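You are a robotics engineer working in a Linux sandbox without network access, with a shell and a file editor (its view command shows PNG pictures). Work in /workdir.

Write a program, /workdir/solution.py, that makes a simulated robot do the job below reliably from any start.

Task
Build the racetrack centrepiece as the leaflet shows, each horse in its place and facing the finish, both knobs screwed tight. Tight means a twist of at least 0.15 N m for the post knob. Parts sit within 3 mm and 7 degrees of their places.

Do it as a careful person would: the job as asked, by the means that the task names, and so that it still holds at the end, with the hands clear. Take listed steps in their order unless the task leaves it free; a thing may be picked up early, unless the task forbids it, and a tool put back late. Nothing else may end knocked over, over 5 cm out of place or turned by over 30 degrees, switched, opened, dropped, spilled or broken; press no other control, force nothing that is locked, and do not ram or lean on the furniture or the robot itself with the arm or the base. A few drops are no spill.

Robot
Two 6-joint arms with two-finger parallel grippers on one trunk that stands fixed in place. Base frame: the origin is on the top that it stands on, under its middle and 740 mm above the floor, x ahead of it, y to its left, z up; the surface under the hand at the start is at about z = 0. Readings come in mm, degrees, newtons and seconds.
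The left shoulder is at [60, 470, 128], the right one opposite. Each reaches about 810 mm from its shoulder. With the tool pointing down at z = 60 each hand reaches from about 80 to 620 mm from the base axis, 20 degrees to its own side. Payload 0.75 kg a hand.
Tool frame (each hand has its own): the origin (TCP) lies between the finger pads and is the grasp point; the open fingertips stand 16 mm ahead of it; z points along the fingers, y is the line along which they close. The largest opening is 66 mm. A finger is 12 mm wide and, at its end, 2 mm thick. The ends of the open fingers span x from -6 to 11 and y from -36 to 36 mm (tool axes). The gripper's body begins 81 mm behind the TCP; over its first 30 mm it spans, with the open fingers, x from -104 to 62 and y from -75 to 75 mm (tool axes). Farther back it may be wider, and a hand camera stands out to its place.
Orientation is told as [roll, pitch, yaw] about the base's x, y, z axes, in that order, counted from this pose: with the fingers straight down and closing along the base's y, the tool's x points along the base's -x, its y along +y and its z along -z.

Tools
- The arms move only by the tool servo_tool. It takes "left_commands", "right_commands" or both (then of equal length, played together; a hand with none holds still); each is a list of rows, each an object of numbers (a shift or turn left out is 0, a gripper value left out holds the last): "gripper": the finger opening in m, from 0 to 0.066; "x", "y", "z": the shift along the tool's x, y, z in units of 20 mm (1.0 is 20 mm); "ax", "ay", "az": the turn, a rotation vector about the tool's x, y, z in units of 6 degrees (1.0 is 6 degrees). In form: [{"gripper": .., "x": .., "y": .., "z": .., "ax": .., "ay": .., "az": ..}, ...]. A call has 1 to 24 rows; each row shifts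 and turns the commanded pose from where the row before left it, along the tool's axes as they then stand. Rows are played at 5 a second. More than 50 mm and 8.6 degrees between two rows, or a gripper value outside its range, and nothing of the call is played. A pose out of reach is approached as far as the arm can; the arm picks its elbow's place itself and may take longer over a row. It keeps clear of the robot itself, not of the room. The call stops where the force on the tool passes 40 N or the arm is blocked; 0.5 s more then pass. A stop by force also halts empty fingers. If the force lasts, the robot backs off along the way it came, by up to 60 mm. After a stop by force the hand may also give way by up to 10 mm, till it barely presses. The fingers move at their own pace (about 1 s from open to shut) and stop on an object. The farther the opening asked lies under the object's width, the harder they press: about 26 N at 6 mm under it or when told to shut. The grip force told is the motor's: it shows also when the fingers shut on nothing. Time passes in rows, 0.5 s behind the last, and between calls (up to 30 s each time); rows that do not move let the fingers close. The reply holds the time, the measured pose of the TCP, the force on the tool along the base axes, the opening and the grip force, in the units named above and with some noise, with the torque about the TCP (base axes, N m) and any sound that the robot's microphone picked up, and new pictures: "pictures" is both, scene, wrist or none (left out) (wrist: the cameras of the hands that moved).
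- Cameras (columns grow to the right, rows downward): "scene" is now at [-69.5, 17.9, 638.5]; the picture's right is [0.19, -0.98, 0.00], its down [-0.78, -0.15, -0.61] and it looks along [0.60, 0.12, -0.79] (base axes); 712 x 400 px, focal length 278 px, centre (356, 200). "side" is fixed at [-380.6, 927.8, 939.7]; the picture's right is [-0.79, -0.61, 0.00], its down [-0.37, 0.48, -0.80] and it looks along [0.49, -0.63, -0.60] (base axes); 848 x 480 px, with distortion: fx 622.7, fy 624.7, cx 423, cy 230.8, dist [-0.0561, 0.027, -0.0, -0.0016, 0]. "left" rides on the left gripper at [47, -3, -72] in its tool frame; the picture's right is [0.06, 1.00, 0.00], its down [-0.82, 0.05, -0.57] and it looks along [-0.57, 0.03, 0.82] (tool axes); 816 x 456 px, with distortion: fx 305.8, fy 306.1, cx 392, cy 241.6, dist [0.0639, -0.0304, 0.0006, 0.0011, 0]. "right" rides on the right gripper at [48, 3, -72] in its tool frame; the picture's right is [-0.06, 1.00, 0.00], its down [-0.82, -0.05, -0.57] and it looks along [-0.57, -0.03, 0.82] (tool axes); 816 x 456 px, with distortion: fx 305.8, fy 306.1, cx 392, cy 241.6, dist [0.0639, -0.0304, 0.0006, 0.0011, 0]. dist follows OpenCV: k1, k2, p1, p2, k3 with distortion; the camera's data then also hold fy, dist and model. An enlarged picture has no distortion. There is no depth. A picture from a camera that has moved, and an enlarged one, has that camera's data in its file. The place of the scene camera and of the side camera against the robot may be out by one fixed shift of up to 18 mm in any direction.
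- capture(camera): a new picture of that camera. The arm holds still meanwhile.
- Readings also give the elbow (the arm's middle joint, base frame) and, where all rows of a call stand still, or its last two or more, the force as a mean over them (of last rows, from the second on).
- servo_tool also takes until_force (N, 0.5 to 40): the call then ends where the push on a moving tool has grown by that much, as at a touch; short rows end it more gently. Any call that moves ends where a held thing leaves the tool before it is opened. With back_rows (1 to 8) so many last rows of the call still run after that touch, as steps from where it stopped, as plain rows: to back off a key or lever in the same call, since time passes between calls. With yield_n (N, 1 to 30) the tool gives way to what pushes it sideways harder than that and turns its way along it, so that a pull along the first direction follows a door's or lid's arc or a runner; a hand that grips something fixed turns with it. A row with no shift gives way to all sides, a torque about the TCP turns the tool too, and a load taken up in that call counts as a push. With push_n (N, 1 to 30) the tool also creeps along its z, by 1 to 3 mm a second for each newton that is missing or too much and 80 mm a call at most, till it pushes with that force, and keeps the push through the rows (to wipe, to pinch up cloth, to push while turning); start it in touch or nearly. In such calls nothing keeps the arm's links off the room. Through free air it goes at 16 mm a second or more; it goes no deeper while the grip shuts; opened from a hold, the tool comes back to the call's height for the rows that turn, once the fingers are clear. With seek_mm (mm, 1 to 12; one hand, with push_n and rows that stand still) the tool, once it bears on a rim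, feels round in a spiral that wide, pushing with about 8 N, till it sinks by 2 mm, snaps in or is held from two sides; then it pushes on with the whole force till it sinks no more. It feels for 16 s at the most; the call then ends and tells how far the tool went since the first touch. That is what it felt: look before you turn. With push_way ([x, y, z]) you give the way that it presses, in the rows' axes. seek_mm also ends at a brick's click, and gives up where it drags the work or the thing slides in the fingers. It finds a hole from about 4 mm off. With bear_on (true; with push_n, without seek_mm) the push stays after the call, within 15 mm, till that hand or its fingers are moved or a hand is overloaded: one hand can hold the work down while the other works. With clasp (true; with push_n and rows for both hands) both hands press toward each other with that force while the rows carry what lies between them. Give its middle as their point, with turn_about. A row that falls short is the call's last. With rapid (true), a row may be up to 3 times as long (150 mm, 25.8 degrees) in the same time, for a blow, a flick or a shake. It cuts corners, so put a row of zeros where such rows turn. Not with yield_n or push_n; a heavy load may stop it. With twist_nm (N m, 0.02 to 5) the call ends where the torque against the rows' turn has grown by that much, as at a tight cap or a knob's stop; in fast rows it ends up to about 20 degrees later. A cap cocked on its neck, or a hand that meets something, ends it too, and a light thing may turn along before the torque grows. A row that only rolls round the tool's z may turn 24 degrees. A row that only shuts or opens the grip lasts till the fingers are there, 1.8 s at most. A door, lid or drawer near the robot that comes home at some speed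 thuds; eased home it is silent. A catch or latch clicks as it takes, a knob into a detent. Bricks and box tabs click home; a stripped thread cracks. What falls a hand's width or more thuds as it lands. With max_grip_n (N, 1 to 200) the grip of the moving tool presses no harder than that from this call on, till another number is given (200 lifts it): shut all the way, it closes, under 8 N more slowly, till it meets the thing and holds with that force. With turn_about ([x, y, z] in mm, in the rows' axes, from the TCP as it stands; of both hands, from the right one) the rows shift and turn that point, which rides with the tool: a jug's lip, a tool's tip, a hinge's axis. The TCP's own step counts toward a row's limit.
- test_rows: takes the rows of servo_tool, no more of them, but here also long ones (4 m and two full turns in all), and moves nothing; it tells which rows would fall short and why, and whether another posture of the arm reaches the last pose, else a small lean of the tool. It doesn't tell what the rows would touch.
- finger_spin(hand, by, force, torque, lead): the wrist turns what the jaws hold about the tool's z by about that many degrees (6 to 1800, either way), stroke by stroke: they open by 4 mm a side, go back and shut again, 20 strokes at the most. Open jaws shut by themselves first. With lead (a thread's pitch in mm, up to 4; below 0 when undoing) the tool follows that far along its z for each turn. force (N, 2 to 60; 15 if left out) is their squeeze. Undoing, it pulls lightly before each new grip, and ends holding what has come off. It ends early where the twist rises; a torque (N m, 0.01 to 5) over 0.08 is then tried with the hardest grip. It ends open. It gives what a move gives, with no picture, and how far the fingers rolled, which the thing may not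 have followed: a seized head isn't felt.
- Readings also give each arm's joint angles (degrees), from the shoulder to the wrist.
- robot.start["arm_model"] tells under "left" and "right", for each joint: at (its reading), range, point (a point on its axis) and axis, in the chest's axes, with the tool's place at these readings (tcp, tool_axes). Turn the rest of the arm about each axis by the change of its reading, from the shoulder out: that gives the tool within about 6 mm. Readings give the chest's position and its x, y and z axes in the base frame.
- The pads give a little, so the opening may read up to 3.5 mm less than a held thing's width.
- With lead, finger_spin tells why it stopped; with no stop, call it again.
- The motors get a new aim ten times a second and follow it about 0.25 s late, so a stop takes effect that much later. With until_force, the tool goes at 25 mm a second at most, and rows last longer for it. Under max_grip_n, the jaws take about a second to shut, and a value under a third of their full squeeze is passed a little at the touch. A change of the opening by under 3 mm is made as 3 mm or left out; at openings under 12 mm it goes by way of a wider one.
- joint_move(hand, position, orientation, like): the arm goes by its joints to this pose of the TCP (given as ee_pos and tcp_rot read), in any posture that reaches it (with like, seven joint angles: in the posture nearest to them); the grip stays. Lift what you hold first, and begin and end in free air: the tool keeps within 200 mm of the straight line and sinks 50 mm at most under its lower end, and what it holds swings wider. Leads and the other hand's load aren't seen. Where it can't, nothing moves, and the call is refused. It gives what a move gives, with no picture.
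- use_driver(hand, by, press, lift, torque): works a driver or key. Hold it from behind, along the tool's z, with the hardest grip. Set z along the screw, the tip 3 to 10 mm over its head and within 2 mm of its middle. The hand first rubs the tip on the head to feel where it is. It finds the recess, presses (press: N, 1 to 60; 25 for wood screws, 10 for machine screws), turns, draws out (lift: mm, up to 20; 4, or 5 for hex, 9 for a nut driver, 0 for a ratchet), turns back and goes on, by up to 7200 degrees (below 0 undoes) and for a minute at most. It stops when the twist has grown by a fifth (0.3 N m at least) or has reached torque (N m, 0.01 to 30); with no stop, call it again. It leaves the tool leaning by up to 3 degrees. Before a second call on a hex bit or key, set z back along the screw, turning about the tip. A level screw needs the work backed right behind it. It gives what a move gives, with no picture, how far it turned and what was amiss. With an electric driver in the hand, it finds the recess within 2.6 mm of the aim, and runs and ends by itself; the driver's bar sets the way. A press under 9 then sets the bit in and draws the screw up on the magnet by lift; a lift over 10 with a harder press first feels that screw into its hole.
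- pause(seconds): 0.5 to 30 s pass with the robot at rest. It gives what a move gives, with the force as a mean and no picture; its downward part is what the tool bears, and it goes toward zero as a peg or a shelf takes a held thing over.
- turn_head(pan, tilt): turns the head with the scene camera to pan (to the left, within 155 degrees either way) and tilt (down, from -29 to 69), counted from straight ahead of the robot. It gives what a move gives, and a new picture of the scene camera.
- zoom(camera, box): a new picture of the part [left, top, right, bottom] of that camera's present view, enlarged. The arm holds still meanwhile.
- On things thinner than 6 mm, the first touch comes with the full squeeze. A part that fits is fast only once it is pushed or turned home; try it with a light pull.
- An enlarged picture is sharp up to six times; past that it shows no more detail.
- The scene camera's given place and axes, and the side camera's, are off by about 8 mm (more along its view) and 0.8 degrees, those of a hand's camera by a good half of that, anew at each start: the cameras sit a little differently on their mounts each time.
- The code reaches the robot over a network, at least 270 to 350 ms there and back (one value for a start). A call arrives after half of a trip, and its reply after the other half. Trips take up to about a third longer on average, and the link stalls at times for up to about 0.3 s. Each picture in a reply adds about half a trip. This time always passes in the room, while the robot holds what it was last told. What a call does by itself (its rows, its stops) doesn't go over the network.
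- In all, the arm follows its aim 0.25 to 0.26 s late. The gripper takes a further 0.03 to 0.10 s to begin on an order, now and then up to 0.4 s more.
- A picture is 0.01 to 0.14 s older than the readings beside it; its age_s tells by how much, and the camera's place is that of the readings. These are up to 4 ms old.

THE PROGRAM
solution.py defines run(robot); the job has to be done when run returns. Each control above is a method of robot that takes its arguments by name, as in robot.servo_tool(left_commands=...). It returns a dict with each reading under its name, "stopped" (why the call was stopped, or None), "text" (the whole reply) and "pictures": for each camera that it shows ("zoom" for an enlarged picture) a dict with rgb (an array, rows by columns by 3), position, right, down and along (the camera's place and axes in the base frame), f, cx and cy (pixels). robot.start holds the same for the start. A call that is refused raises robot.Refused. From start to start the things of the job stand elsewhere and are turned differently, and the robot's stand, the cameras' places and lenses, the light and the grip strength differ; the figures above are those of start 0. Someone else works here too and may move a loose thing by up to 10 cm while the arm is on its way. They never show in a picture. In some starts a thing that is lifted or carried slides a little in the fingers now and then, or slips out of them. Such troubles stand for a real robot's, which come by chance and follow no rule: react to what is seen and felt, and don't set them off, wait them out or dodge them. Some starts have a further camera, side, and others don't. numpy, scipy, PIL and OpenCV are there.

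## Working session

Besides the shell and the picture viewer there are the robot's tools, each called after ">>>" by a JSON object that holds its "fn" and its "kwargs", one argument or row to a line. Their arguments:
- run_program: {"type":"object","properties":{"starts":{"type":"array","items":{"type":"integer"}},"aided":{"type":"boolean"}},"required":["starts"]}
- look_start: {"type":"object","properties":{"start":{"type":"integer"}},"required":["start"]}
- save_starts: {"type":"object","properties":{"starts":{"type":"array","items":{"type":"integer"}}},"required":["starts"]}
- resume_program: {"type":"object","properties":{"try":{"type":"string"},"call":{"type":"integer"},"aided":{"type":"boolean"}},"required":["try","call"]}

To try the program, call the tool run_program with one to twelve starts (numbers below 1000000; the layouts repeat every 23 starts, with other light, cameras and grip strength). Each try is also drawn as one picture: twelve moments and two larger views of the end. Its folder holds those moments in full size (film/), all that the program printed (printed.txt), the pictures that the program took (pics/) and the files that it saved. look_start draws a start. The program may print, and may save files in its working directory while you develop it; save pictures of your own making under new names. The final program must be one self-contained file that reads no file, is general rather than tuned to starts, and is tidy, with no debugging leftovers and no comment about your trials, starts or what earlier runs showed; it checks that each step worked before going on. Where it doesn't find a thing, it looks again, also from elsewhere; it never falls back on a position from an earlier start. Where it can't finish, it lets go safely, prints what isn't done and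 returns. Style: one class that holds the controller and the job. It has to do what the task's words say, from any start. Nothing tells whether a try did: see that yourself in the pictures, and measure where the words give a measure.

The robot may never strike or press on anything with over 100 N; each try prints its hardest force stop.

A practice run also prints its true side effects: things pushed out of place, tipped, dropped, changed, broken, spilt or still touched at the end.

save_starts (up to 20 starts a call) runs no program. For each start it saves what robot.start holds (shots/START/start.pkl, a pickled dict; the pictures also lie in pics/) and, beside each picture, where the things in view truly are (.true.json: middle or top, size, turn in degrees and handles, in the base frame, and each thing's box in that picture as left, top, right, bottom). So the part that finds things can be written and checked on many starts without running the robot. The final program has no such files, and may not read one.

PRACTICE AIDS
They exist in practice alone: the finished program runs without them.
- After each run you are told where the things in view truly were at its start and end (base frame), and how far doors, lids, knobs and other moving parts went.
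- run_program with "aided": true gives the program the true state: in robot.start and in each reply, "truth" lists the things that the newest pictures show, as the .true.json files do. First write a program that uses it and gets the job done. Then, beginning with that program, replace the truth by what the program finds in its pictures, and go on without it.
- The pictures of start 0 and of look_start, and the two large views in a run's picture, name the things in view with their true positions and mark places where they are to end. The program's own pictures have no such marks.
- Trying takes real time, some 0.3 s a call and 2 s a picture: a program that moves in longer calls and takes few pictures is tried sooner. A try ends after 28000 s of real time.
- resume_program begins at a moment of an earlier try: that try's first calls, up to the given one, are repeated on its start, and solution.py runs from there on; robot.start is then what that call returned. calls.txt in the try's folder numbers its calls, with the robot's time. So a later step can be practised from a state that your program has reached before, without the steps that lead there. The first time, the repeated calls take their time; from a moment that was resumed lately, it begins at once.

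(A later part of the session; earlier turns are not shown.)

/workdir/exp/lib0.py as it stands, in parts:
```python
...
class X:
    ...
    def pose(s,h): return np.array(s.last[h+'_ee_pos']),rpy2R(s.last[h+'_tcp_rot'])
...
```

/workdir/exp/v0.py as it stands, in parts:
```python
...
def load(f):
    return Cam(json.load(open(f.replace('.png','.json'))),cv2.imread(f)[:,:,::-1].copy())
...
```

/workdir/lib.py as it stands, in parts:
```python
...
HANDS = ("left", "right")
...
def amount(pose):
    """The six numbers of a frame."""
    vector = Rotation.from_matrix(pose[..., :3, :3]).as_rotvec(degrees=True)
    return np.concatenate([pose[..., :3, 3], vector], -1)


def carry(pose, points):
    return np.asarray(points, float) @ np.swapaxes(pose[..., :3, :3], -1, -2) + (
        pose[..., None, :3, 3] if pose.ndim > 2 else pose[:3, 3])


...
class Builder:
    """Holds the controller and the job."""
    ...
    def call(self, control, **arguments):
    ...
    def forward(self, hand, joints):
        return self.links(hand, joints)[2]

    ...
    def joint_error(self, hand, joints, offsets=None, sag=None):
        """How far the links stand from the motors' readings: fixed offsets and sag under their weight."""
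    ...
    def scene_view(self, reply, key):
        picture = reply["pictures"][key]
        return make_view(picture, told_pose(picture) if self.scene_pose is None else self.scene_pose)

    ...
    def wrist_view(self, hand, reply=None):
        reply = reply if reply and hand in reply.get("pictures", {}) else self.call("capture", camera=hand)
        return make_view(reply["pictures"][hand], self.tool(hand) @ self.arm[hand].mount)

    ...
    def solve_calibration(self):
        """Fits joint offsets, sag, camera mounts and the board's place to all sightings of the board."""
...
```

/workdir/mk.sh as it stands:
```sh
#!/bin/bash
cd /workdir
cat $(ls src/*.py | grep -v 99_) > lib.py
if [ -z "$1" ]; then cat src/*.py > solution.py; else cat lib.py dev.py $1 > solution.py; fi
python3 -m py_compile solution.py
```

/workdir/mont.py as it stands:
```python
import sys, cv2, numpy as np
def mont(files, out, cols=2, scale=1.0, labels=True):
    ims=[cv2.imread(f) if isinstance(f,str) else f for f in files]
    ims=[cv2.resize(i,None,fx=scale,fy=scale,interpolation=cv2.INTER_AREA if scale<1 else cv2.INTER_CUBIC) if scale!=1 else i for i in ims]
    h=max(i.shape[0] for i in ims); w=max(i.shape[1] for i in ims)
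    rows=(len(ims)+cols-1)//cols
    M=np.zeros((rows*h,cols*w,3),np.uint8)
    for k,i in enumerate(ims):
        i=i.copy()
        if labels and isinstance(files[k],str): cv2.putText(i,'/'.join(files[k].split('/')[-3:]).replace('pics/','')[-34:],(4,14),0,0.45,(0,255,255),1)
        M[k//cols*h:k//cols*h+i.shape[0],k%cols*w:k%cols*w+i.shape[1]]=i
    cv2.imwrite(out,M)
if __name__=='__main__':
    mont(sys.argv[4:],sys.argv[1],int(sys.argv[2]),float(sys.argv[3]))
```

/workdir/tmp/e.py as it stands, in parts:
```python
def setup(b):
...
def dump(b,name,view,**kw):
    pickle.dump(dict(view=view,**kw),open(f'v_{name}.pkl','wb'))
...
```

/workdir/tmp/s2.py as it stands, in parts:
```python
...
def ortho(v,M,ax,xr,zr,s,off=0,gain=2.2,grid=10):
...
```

View /workdir/start0/pics/000_scene.png

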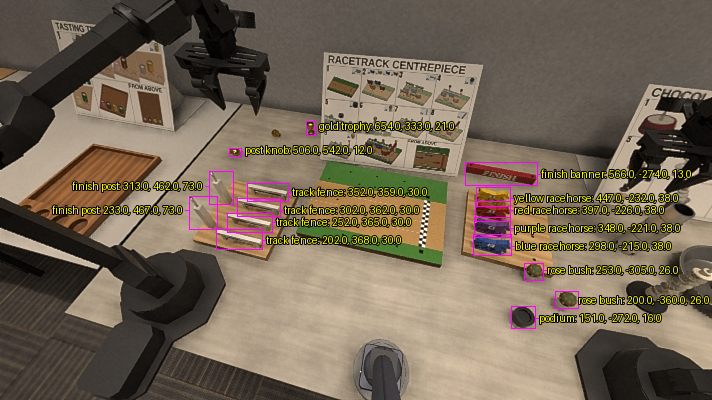

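View /workdir/start0/pics/000_side.png

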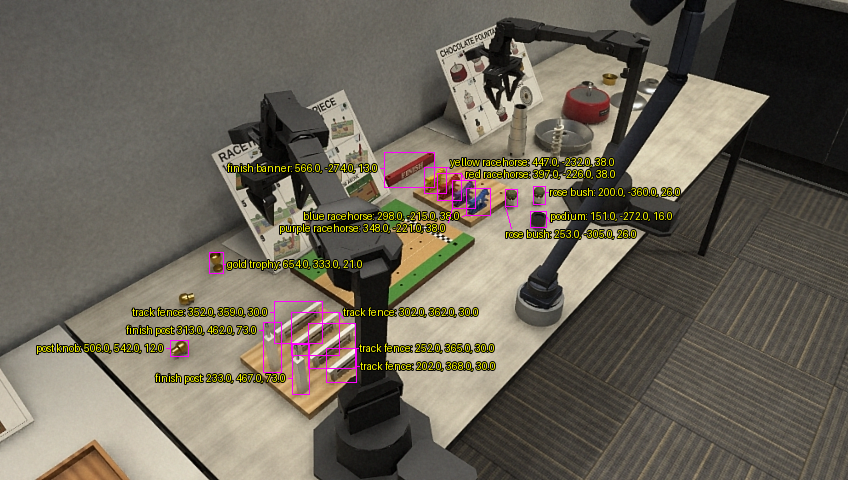

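```bash
cd /workdir && cat tab.py && python3 tab.py 0 3 && ls shots/0 shots/0/pics runs/002_start0/pics && cat tmp/s2.py && cat exp/e3.py
```

```text
import json,glob,sys,pickle
for s in map(int,sys.argv[1:]):
    T={}
    for f in glob.glob(f'shots/{s}/pics/*.true.json'):
        for t in json.load(open(f))['things']:
            T[(t['name'],tuple(t['centre']))]=t
    st=pickle.load(open(f'shots/{s}/start.pkl','rb'))
    sc=st['pictures']['scene']
    print('START',s,list(st['pictures']),'L',st['left_ee_pos'],'R',st['right_ee_pos'],'cam',sc['position'],sc['f'],sc['rgb'].shape,st['head pan, tilt'], st['pictures']['left']['rgb'].shape, st['pictures']['left']['f'], st['arm_model']['left']['point'][0], st['chest position'])
    seen=set()
    out=[]
    for k,t in sorted(T.items()):
        if t['name'] in('track fence','finish post','purple racehorse','red racehorse','yellow racehorse'):
            if t['name'] in seen or 'racehorse' in t['name']: continue
        seen.add(t['name'])
        ex={k:v for k,v in t.items() if k not in('name','centre','size','yaw','tilt','foot_top_z','box')}
        out.append(f"{t['name'].split()[-1]} {[int(x) for x in t['centre']]} y{int(t['yaw'])} t{t['tilt']}"+(str(ex) if ex else ''))
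    print('   ','; '.join(out))
START 0 ['scene', 'right', 'left', 'side'] L [356.4, 351.3, 303.8] R [395.4, -469.3, 204.1] cam [-69.5  17.9 638.5] 277.7 (400, 712, 3) [11.2, 52.3] (456, 816, 3) 305.8 [60.0, 470.0, -48.0] [0.0, -0.0, 128.0]
    racehorse [298, -215, 38] y-96 t0; banner [566, -274, 13] y85 t0; post [233, 467, 73] y-93 t0; trophy [654, 333, 21] y103 t0; podium [151, -272, 16] y-160 t0; knob [506, 542, 12] y87 t87; bush [200, -360, 26] y-3 t0; bush [253, -305, 26] y-115 t0; fence [202, 368, 30] y-93 t0
START 3 ['scene', 'right', 'left', 'side'] L [275.5, 402.5, 325.4] R [395.0, -470.0, 204.1] cam [-86.1  28.8 625.6] 287.0 (400, 712, 3) [21.2, 61.0] (456, 816, 3) 305.8 [60.0, 470.0, -48.0] [-0.2, 0.0, 128.0]
    racehorse [281, -73, 38] y-85 t0; banner [610, -229, 13] y-95 t0; post [279, 602, 73] y-87 t0; trophy [564, 530, 21] y5 t0; podium [67, -212, 16] y81 t0; knob [643, 446, 12] y-154 t87; bush [88, -26, 26] y114 t0; bush [130, -190, 26] y-144 t0; fence [259, 501, 30] y-87 t0
runs/002_start0/pics:
000_left.json
000_left.png
000_right.json
000_right.png
000_scene.json
000_scene.png
000_side.json
000_side.png
001_zoom.json
001_zoom.png
002_zoom.json
002_zoom.png
003_zoom.json
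003_zoom.png
004_zoom.json
004_zoom.png
005_zoom.json
005_zoom.png
006_zoom.json
006_zoom.png
007_zoom.json
007_zoom.png
008_zoom.json
008_zoom.png
009_zoom.json
009_zoom.png
010_zoom.json
010_zoom.png
011_zoom.json
011_zoom.png

shots/0:
pics
start.pkl

shots/0/pics:
000_left.json
000_left.png
000_left.true.json
000_right.json
000_right.png
000_right.true.json
000_scene.json
000_scene.png
000_scene.true.json
000_side.json
000_side.png
000_side.true.json
import sys,pickle,cv2; sys.path.insert(0,'.')
from lib import *
from mont import mont
R='runs/005_start0/'
def ortho(v,M,ax,xr,zr,s,off=0,gain=2.2,grid=10):
    U,V=np.meshgrid(np.arange(xr[0],xr[1],1/s),np.arange(zr[0],zr[1],1/s))
    P=np.zeros(U.shape+(3,)); P[...,ax]=U; P[...,2]=V; P[...,1-ax]=off
    uv=project(v,carry(M,P.reshape(-1,3))).reshape(U.shape+(2,)).astype(np.float32)
    im=cv2.remap(v.rgb[:,:,::-1],uv,None,cv2.INTER_CUBIC); im=(255*np.clip(im/255*gain,0,1)**0.7).astype(np.uint8).copy()
    for x in range(int(np.ceil(xr[0]/grid))*grid,int(xr[1]),grid):
        X=int((x-xr[0])*s); im[:,X]=im[:,X]*0.6+np.array([100,100,0]); cv2.putText(im,str(x),(X+1,10),0,.33,(0,255,255),1)
    for z in range(int(np.ceil(zr[0]/grid))*grid,int(zr[1]),grid):
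        Z=int((z-zr[0])*s); im[Z]=im[Z]*0.6+np.array([100,100,0]); cv2.putText(im,str(z),(1,Z-1),0,.33,(0,255,255),1)
    return im
if __name__=='__main__':
    L=lambda n:pickle.load(open(R+f'v_{n}.pkl','rb'))
    a,b=L('red race_0'),L('red race_90')
    print(carry(inv(a['tool']),a['view'].pose[:3,3]),carry(inv(b['tool']),b['view'].pose[:3,3]))
    mont([ortho(a['full'],a['tool'],0,(-130,90),(-230,50),3.2,grid=20),ortho(b['full'],b['tool'],1,(-110,110),(-230,50),3.2,grid=20)],'tmp/a.png',2)
def main(b):
    T0=b.robot.start['truth']
    setup(b)
    def get(name,i=0): return [t for t in T0 if name in t['name']][i]
    def show(h,name,dz,half,yaws=(0,90)):
        o=OTHER[h]; s=b.arm[h].side
        P=np.array([240,-40*s,215.]); 
        G=frame(turn(2,0)@TOOL_DOWN,P); b.swing(h,b.inverse(h,G))
        C=P+(0,0,dz)
        away=unit((b.arm[o].shoulder-C)*(1,1,0))
        O=frame(turn(2,heading(-away))@turn(1,-72)@TOOL_DOWN,C+away*175+(0,0,22))
        b.swing(o,b.inverse(o,shift(*(away*30),)@shift(z=40)@O),b.inverse(o,O))
        for y in yaws:
            G=frame(turn(2,heading(away)+90*(-s)+y*s)@TOOL_DOWN,P); b.swing(h,b.inverse(h,G),rest=2)
            r=b.call('capture',camera=o); v=b.wrist_view(o,r); v.told=told_pose(r['pictures'][o])
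            z,rel=wzoom(b,o,v,[C+(0,0,half),C-(0,0,half)])
            dump(b,f'{name}_{y}',z,full=v,tool=b.tool(h),w=b.opening(h),truth=truth(b,name,P)); print(name,y,'w',b.opening(h),tstr(truth(b,name,P)),b.tool(h)[:3,3],rel)
        dump(b,f'{name}_own',b.wrist_view(h),tool=b.tool(h),w=b.opening(h))
        b.swing(o,b.parked(o))
    def pick(h,t,z,yaw,width,lean=0):
        P=np.r_[t['centre'][:2],z]
        G=min((frame(turn(2,yaw+k)@turn(1,-lean)@TOOL_DOWN,P) for k in ((0,180) if not lean else (0,))),key=lambda G:abs(b.inverse(h,G)[5]))
        up=shift(z=110)@G
        b.swing(h,b.inverse(h,shift(z=60)@up),b.inverse(h,up),grip=width)
        r=b.glide(h,shift(z=45)@G,speed=20,picture=True); dump(b,t['name'].split()[-1]+'_above',b.wrist_view(h,r),tool=b.tool(h),w=b.opening(h),truth=t)
        b.glide(h,G,speed=8,rest=1); print('pick',t['name'],b.tool(h)[:3,3]-P,b.arm[h].aim-b.read_joints(h))
        r=b.grip(h,0); G=b.tool(h); print('  w',b.opening(h),b.reading[h+'_finger_force'],G[:3,3]-P)
        for d in (4,8,12,16,22):
            b.glide(h,shift(z=d)@G,speed=4); print('  lift',d,b.tool(h)[:3,3]-G[:3,3],b.reading[h+'_force'],b.opening(h),b.reading.get('sound'))
        b.glide(h,shift(z=130)@G,speed=25)
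        return G
    def back(h,G,name,width,offs=()):
        b.swing(h,b.inverse(h,shift(z=130)@G)); b.glide(h,shift(z=25)@G,speed=20)
        for off in list(offs)+[(0,0)]:
            D=G[:3,:3]@(off[0],off[1],0); S=shift(D[0],D[1],0)@G
            b.glide(h,shift(z=28)@S,speed=8); b.glide(h,shift(z=16)@S,speed=4); e=b.tool(h)[:3,3]-G[:3,3]
            r=b.glide(h,shift(z=0)@S,speed=2,rest=1,picture=True); print('  back',off,'hover',e@G[:3,:3]*(1,1,-1),'end',(b.tool(h)[:3,3]-G[:3,3])@G[:3,:3]*(1,1,-1),b.reading[h+'_force'],tstr(truth(b,name,G[:3,3])),[l for l in r['text'].split('\n') if 'ound' in l or 'click' in l])
        b.grip(h,width); b.glide(h,shift(z=130)@G,speed=25); b.swing(h,b.parked(h))
    t=get('red race'); G=pick('right',t,42,t['yaw'],36); show('right','red race',-3,45); back('right',G,'red race',36,[(0,1),(0,2),(0,3),(2,0),(3,0)])
    t=get('fence',1); G=pick('left',t,45,t['yaw'],34); show('left','fence',-15,42); back('left',G,'fence',34,[(0,1.5),(0,3)])
    t=get('post',1); G=pick('left',t,80,t['yaw']+90,40); show('left','finish post',-8,75); back('left',G,'finish post',40,[(0,1.5),(0,3)])
    t=get('bush',0); G=pick('right',t,36,0,55); show('right','bush',-10,35,(0,)); back('right',G,'bush',55)
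    t=get('podium',0); G=pick('right',t,24,20,62); show('right','podium',-8,28,(0,)); back('right',G,'podium',62)
    t=get('banner',0); G=pick('right',t,19,t['yaw'],45) if 0 else None
    t=get('knob',0); G=pick('left',t,19,0,50); show('left','knob',-7,25,(0,90)); back('left',G,'knob',50)
```

```bash
cd /workdir && python3 mont.py tmp/a.png 3 0.9 runs/002_start0/pics/0{01,02,03,04,05,06,07,08,09,10,11}_zoom.png && python3 -c "
import cv2; print(cv2.imread('tmp/a.png').shape)"
```

```text
(1440, 1923, 3)
```

View /workdir/tmp/a.png

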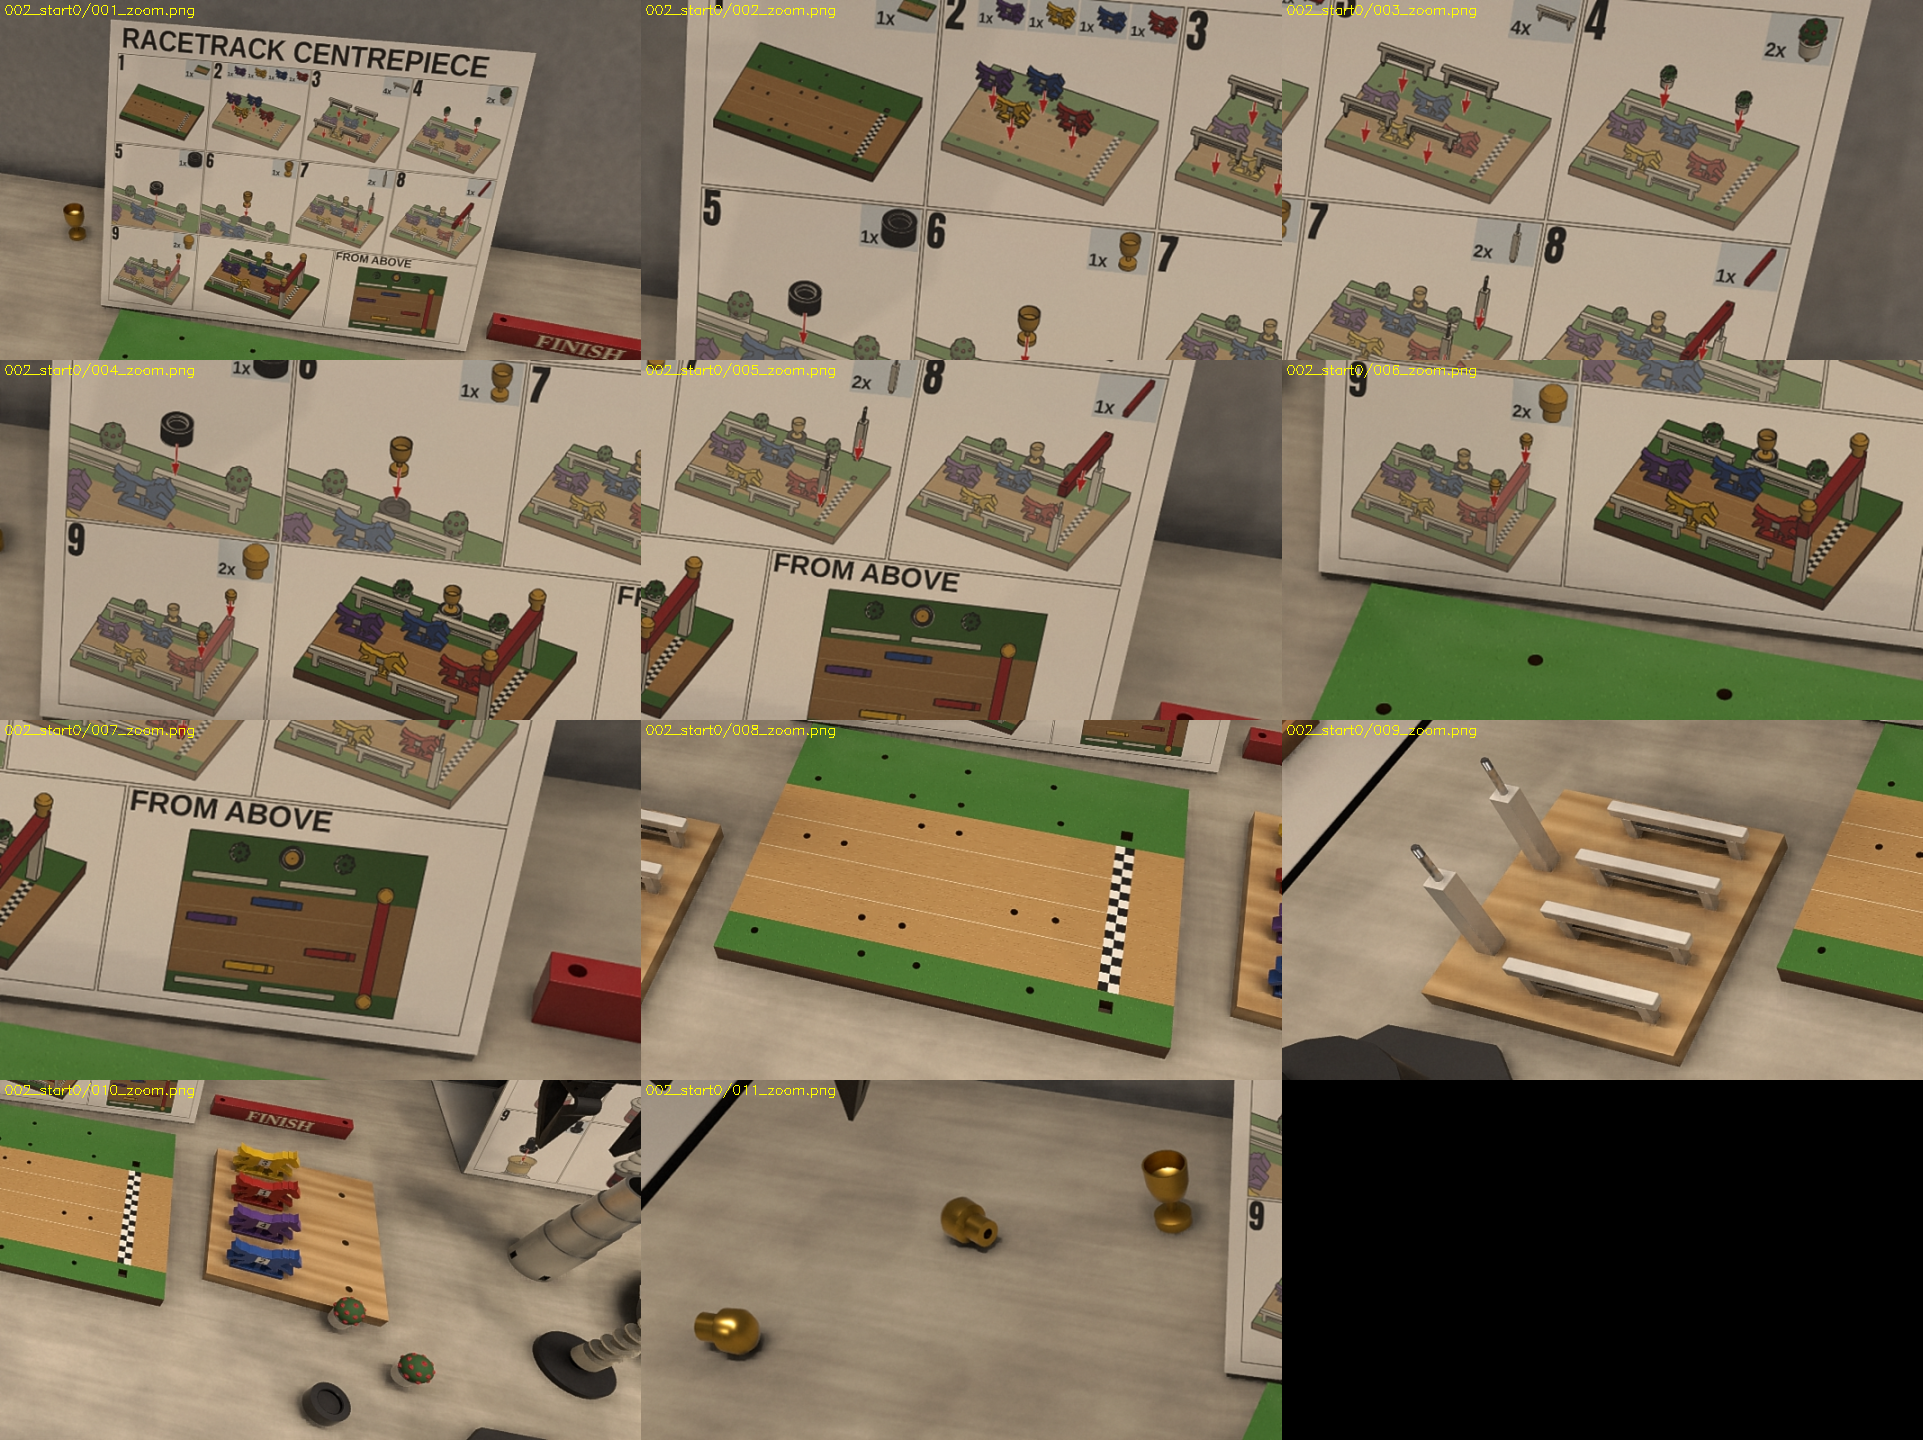

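```bash
cd /workdir && python3 mont.py tmp/a.png 3 0.92 $(for i in 0 1 2 3 4 5 6 7 8 9 10 11; do echo shots/$i/pics/000_scene.png; done) && python3 tab.py 0 1 2 3 4 5 6 7 8 9 10 11 | grep -v START
```

```text
    racehorse [298, -215, 38] y-96 t0; banner [566, -274, 13] y85 t0; post [233, 467, 73] y-93 t0; trophy [654, 333, 21] y103 t0; podium [151, -272, 16] y-160 t0; knob [506, 542, 12] y87 t87; bush [200, -360, 26] y-3 t0; bush [253, -305, 26] y-115 t0; fence [202, 368, 30] y-93 t0
    racehorse [322, -199, 38] y-93 t0; banner [615, -303, 13] y-80 t0; post [261, 463, 73] y-91 t0; trophy [503, 529, 21] y-90 t0; podium [223, -288, 16] y-155 t0; knob [333, 552, 12] y21 t87; bush [115, -306, 26] y-4 t0; bush [595, -368, 13] y-128 t82; fence [234, 364, 30] y-91 t0
    racehorse [285, -271, 38] y-96 t0; banner [573, -340, 13] y62 t0; post [260, 369, 73] y-92 t0; trophy [358, 455, 21] y6 t0; podium [46, -282, 16] y-98 t0; knob [467, 342, 12] y91 t87; bush [122, -220, 26] y47 t0; bush [414, -501, 26] y170 t0; fence [232, 270, 30] y-92 t0
    racehorse [281, -73, 38] y-85 t0; banner [610, -229, 13] y-95 t0; post [279, 602, 73] y-87 t0; trophy [564, 530, 21] y5 t0; podium [67, -212, 16] y81 t0; knob [643, 446, 12] y-154 t87; bush [88, -26, 26] y114 t0; bush [130, -190, 26] y-144 t0; fence [259, 501, 30] y-87 t0
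    racehorse [252, -280, 38] y-89 t0; banner [536, -310, 13] y146 t0; post [253, 405, 73] y-89 t0; trophy [550, 304, 21] y4 t0; podium [313, -499, 16] y77 t0; knob [469, 279, 12] y-57 t87; bush [180, -353, 26] y95 t0; bush [542, -440, 26] y20 t0; fence [229, 304, 30] y-89 t0
    racehorse [213, -299, 38] y-90 t0; banner [552, -362, 13] y-103 t0; post [255, 424, 73] y-106 t0; trophy [459, 402, 21] y-102 t0; podium [358, -404, 23] y-90 t0; knob [574, 405, 12] y-146 t87; bush [125, -138, 26] y-33 t0; bush [405, -520, 26] y-171 t0; fence [202, 335, 30] y-106 t0
    racehorse [215, -320, 38] y-92 t0; banner [578, -354, 13] y115 t0; post [250, 390, 73] y-125 t0; trophy [451, 443, 21] y110 t0; podium [467, -391, 16] y17 t0; knob [537, 362, 12] y128 t87; bush [97, -266, 26] y48 t0; bush [437, -307, 26] y124 t0; fence [172, 322, 30] y-125 t0
    racehorse [264, -268, 38] y-91 t0; banner [517, -337, 13] y111 t0; post [295, 391, 73] y-93 t0; trophy [87, 206, 21] y-74 t0; podium [363, -489, 16] y128 t0; knob [548, 292, 12] y170 t87; bush [35, -83, 26] y-170 t0; bush [92, -334, 26] y143 t0; fence [265, 292, 30] y-93 t0
    racehorse [165, -233, 38] y-86 t0; banner [511, -332, 13] y6 t0; post [220, 454, 73] y-95 t0; trophy [415, 321, 21] y-156 t0; podium [464, -223, 16] y-118 t0; knob [203, 542, 12] y-66 t87; bush [138, -330, 26] y32 t0; bush [548, -262, 26] y149 t0; fence [187, 357, 30] y-95 t0
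    racehorse [247, -258, 38] y-90 t0; banner [558, -333, 13] y-18 t0; post [272, 462, 73] y-114 t0; trophy [516, 458, 21] y19 t0; podium [132, -352, 16] y-33 t0; knob [454, 280, 12] y117 t87; bush [285, -462, 26] y-163 t0; bush [533, -442, 26] y-128 t0; fence [208, 382, 30] y-114 t0
    racehorse [262, -267, 38] y-87 t0; banner [617, -368, 13] y128 t0; post [248, 420, 73] y-87 t0; trophy [524, 265, 21] y41 t0; podium [506, -298, 16] y-96 t0; knob [108, 246, 12] y176 t87; bush [197, -234, 26] y123 t0; bush [339, -528, 13] y-159 t82; fence [229, 319, 30] y-87 t0
    racehorse [264, -112, 38] y-94 t0; banner [546, -257, 13] y-132 t0; post [405, 565, 73] y-99 t0; trophy [491, 670, 21] y31 t0; podium [568, -131, 16] y-12 t0; knob [258, 394, 12] y51 t87; bush [252, -302, 26] y-41 t0; bush [337, -299, 13] y24 t82; fence [364, 471, 30] y-99 t0
```

View /workdir/tmp/a.png

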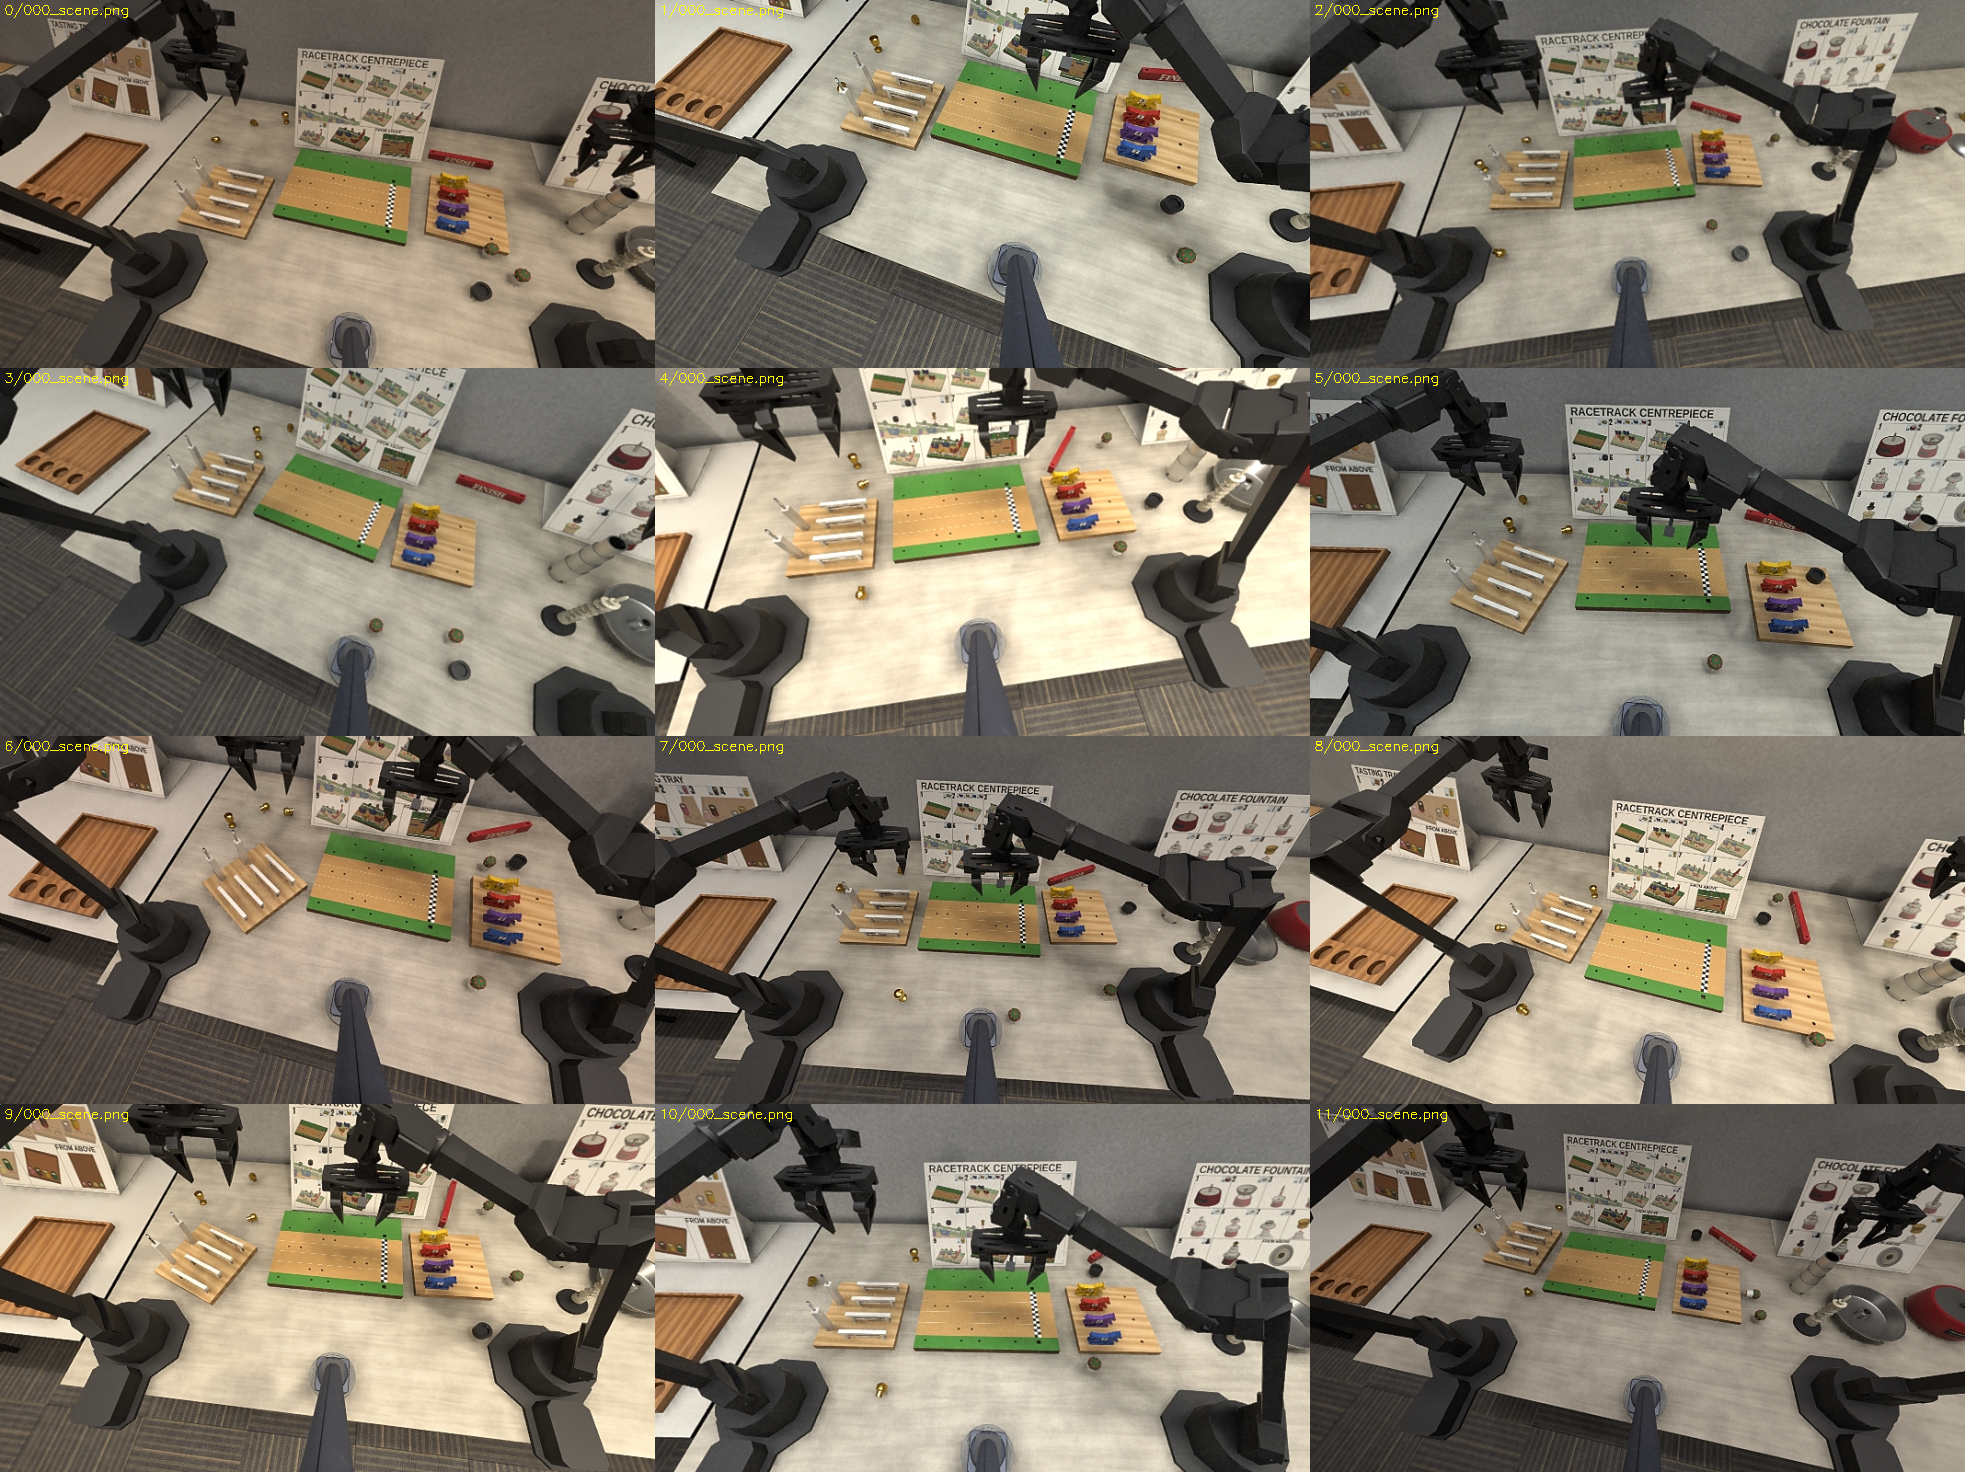

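```bash
cd /workdir
cat > tmp/s4.py <<'E'
import sys; sys.path.insert(0,'tmp'); sys.path.insert(0,'.')
from s2 import *
L=lambda n:pickle.load(open(R+f'v_{n}.pkl','rb'))
ims=[]
for n,xr,zr in (('red race_0',(-60,60),(-35,55)),('fence_0',(-75,75),(-25,50))):
    a=L(n); print(carry(inv(a['tool']),a['view'].pose[:3,3]), a['truth'])
    ims.append(ortho(a['view'],a['tool'],0,xr,zr,7,gain=1.8))
for n,xr,zr in (('red race_90',(-35,35),(-35,55)),('fence_90',(-35,35),(-25,50))):
    a=L(n); print(carry(inv(a['tool']),a['view'].pose[:3,3]))
    ims.append(ortho(a['view'],a['tool'],1,xr,zr,7,gain=1.8))
mont([ims[0],ims[2],ims[1],ims[3]],'tmp/a.png',2)
E
python3 tmp/s4.py; cat mont.py
```

```text
[  0.41435341 256.45151199   0.69133571] {'name': 'red racehorse', 'centre': [235.0, -40.0, 212.0], 'size': [76.0, 14.0, 62.0], 'yaw': -159.0, 'tilt': 2, 'foot_top_z': [181.0, 244.0]}
[   7.25438969 -267.81746512   24.40185741] {'name': 'track fence', 'centre': [239.0, 39.0, 200.0], 'size': [116.0, 10.0, 45.0], 'yaw': -18.0, 'tilt': 2, 'foot_top_z': [177.0, 223.0]}
[-253.3231293     3.00571143    5.07462512]
[-270.6531426   -5.7848439   22.3906405]
import sys, cv2, numpy as np
def mont(files, out, cols=2, scale=1.0, labels=True):
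    ims=[cv2.imread(f) if isinstance(f,str) else f for f in files]
    ims=[cv2.resize(i,None,fx=scale,fy=scale,interpolation=cv2.INTER_AREA if scale<1 else cv2.INTER_CUBIC) if scale!=1 else i for i in ims]
    h=max(i.shape[0] for i in ims); w=max(i.shape[1] for i in ims)
    rows=(len(ims)+cols-1)//cols
    M=np.zeros((rows*h,cols*w,3),np.uint8)
    for k,i in enumerate(ims):
        i=i.copy()
        if labels and isinstance(files[k],str): cv2.putText(i,'/'.join(files[k].split('/')[-3:]).replace('pics/','')[-34:],(4,14),0,0.45,(0,255,255),1)
        M[k//cols*h:k//cols*h+i.shape[0],k%cols*w:k%cols*w+i.shape[1]]=i
    cv2.imwrite(out,M)
if __name__=='__main__':
    mont(sys.argv[4:],sys.argv[1],int(sys.argv[2]),float(sys.argv[3]))
```

View /workdir/tmp/a.png

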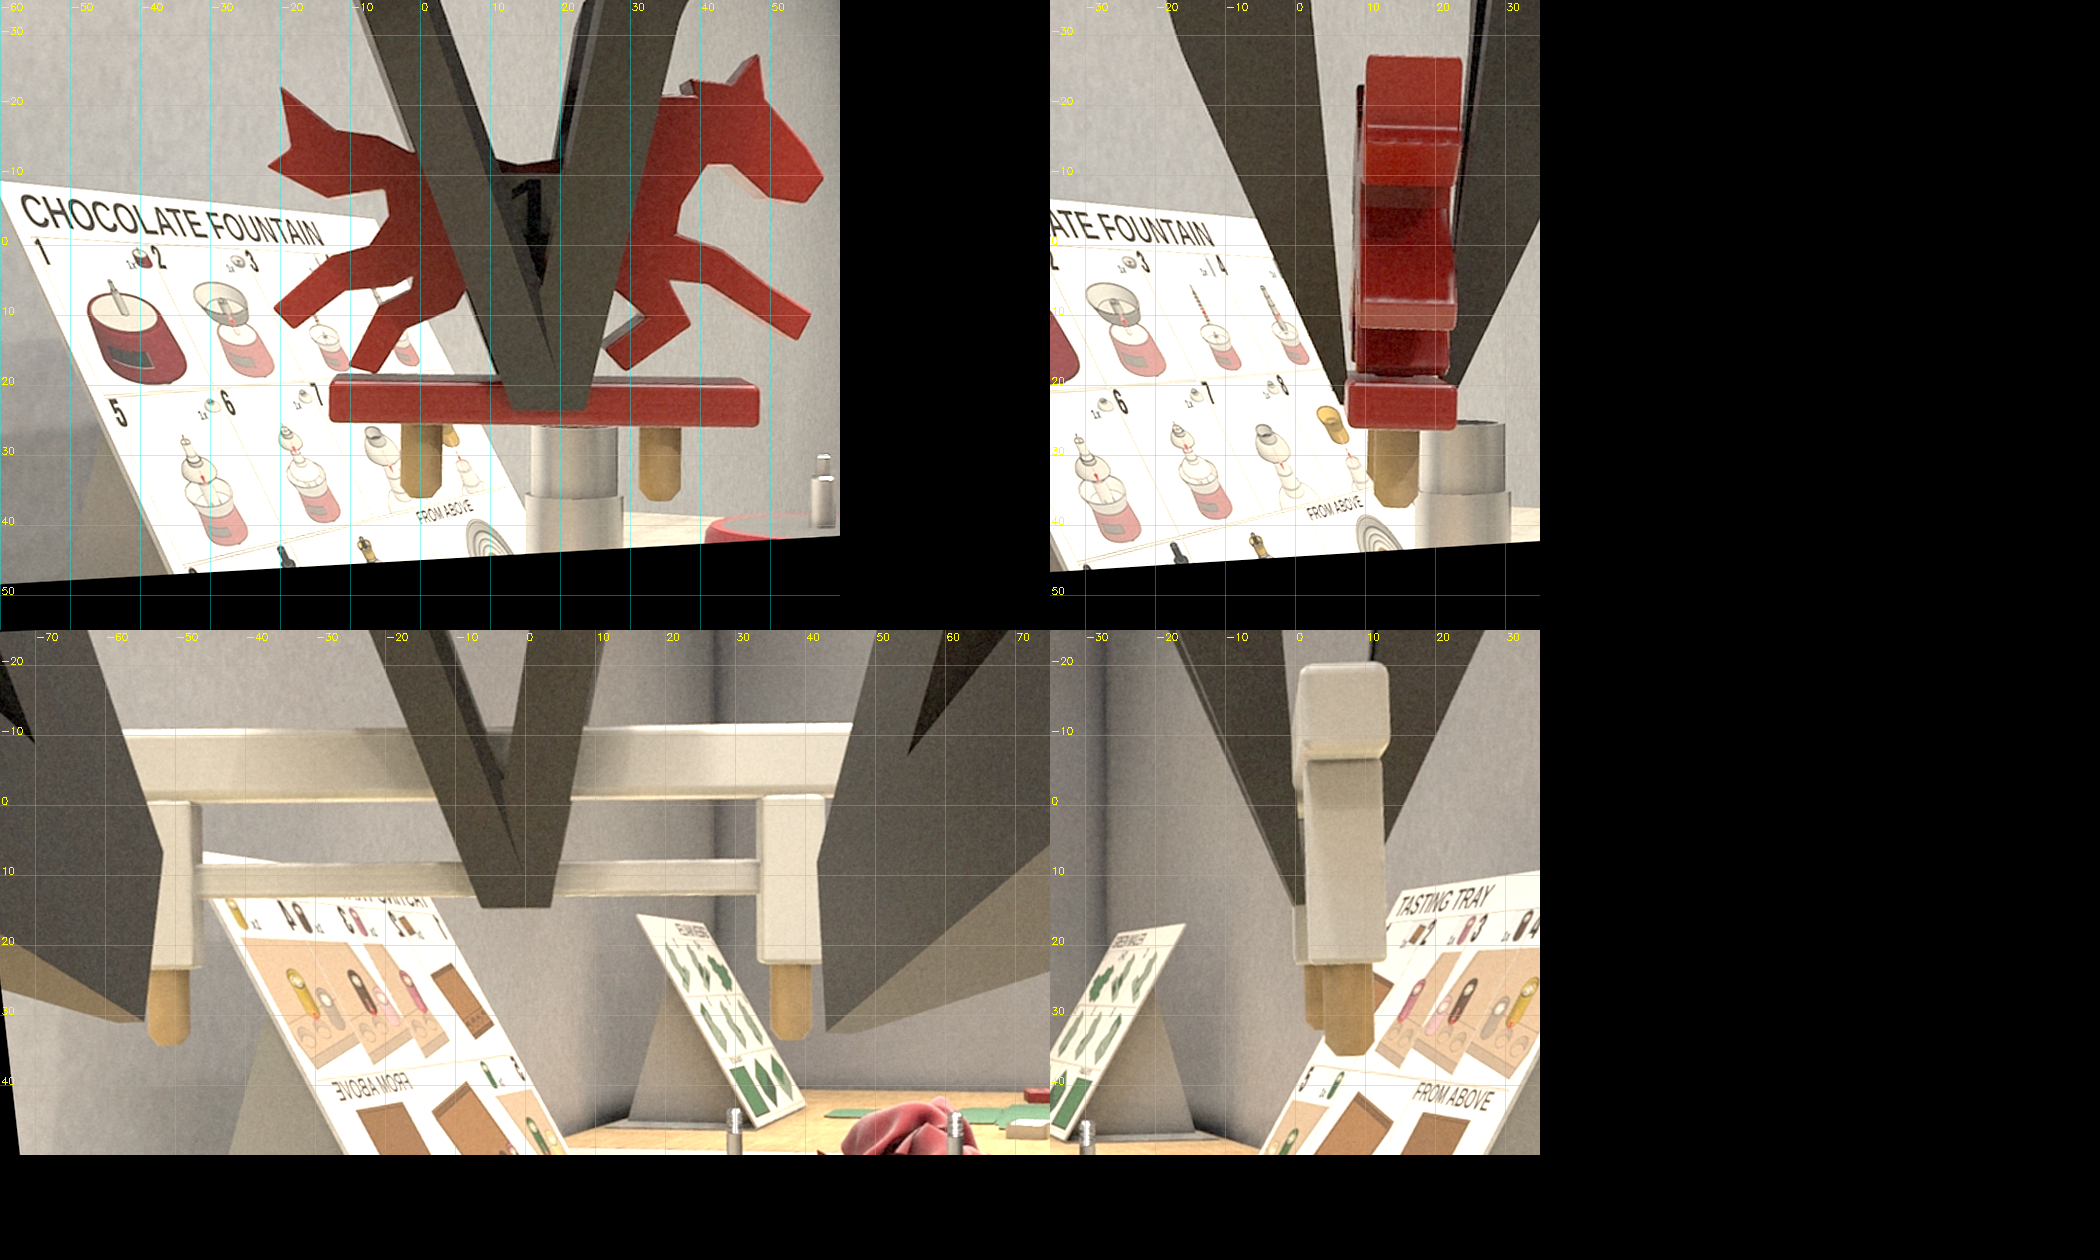

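```bash
cd /workdir
cat > exp/e5.py <<'E'
def main(b):
    setup(b)
    H,W=b.overview.rgb.shape[:2]
    tiles=[]
    xs=np.round(np.linspace(0,W,4)).astype(int); ys=np.round(np.linspace(0,H,4)).astype(int)
    for j in range(3):
        for i in range(3):
            tiles.append(b.scene_view(b.call('zoom',camera='scene',box=[int(xs[i]),int(ys[j]),int(xs[i+1]),int(ys[j+1])]),'zoom'))
    over=b.scene_view(b.call('capture',camera='scene'),'scene')
    dump(b,'survey',over,tiles=tiles,board=b.board,truth=b.reading.get('truth'),wrist={h:b.wrist_view(h) for h in HANDS})
    print(len(b.sightings),amount(b.board).round(1),file=OUT)
E
cat exp/common.py exp/e5.py > tmp/e.py; ./mk.sh tmp/e.py
cat > tmp/c1.py <<'E'
import sys,pickle; sys.path.insert(0,'.')
from lib import *
np.set_printoptions(precision=2,suppress=True,linewidth=200)
for s in (0,2,5,8):
    st=pickle.load(open(f'runs/006_start{s}/state_cal.pkl','rb')); W=pickle.load(open(f'runs/006_start{s}/wide.pkl','rb'))
    b=Builder.__new__(Builder); b.__dict__.update(st)
    def res(S):
        out=[]
        for h,m,c,*_ in S:
            T=b.forward(h,m+b.joint_error(h,m)); G=b.board@c@inv(b.arm[h].mount)
            out.append(np.r_[G[:3,3]-T[:3,3],amount(inv(T)@G)[3:]])
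        return np.array(out)
    r=res(W); print(s,len(W),'before rms',np.sqrt((r**2).mean(0)),'max',np.abs(r).max(0))
    b.sightings+= [w[:3] for w in W]; x=b.solve_calibration(); r=res(b.sightings); print('  after rms',np.sqrt((r**2).mean(0)),'max',np.abs(r).max(0)); print(x.x[:4],'\n',x.x[4:].reshape(2,-1))
    pickle.dump((st,W),open(f'tmp/wide{s}.pkl','wb'))
E
python3 tmp/c1.py
```

```text
0 44 before rms [0.76 0.62 0.71 0.14 0.13 0.14] max [1.79 1.73 1.71 0.29 0.32 0.42]
  after rms [0.44 0.43 0.33 0.1  0.11 0.09] max [1.1  1.4  0.99 0.32 0.34 0.32]
[ 0.52  0.13  0.32 -0.07] 
 [[ 2.57  0.51 -0.59 -4.38 -2.99  1.12  2.7  -0.44  4.77  0.27  0.11  0.02  0.08  0.32 -0.05]
 [-1.17  0.6  -0.7   0.21  2.37 -1.36  2.8   3.19 -1.75 -0.42  0.11  0.02 -0.19  0.36 -0.05]]
2 44 before rms [0.87 0.6  0.76 0.15 0.11 0.1 ] max [2.65 1.53 1.87 0.3  0.24 0.22]
  after rms [0.61 0.51 0.54 0.09 0.08 0.06] max [1.95 1.61 1.4  0.24 0.21 0.15]
[ 0.99  0.46  0.18 -0.07] 
 [[ 0.56  0.45 -0.9  -0.23 -2.17  6.3  -3.25 -4.93 14.05  0.07 -0.23 -0.18 -0.31  0.47 -0.04]
 [ 1.83  0.67 -0.52 -6.9  -0.32 -2.86 -0.16  0.21 -5.9   0.06 -0.07 -0.08 -0.13  0.7  -0.21]]
5 44 before rms [0.39 0.26 0.31 0.1  0.09 0.06] max [1.23 0.55 0.75 0.26 0.2  0.14]
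  after rms [0.22 0.23 0.24 0.06 0.06 0.05] max [0.87 0.69 0.93 0.13 0.18 0.12]
[ 0.02  0.34  0.24 -0.03] 
 [[-0.42 -0.05  0.08  1.46 -1.31 -0.17 -0.56 -3.33 -2.29  0.08  0.37  0.26 -0.08  0.32 -0.02]
 [ 0.65  0.23 -0.03 -2.46 -0.71  4.64 -0.44 -4.13 -2.74  0.03  0.25  0.23 -0.01  0.02  0.03]]
8 44 before rms [0.42 0.55 0.5  0.15 0.11 0.06] max [1.02 2.47 1.15 0.44 0.25 0.19]
  after rms [0.35 0.41 0.32 0.09 0.08 0.05] max [0.96 1.95 0.72 0.28 0.22 0.19]
[-0.69  0.49  0.63 -0.02] 
 [[ 0.95  0.57 -0.58 -2.7   0.03 -0.49  2.86  1.18  8.07 -0.03 -0.04 -0.06  0.08  0.52 -0.09]
 [ 0.3   0.18 -0.35 -1.19 -0.19 -2.4  -1.05 -6.61  2.52 -0.09  0.17  0.11 -0.17  0.52 -0.13]]
```

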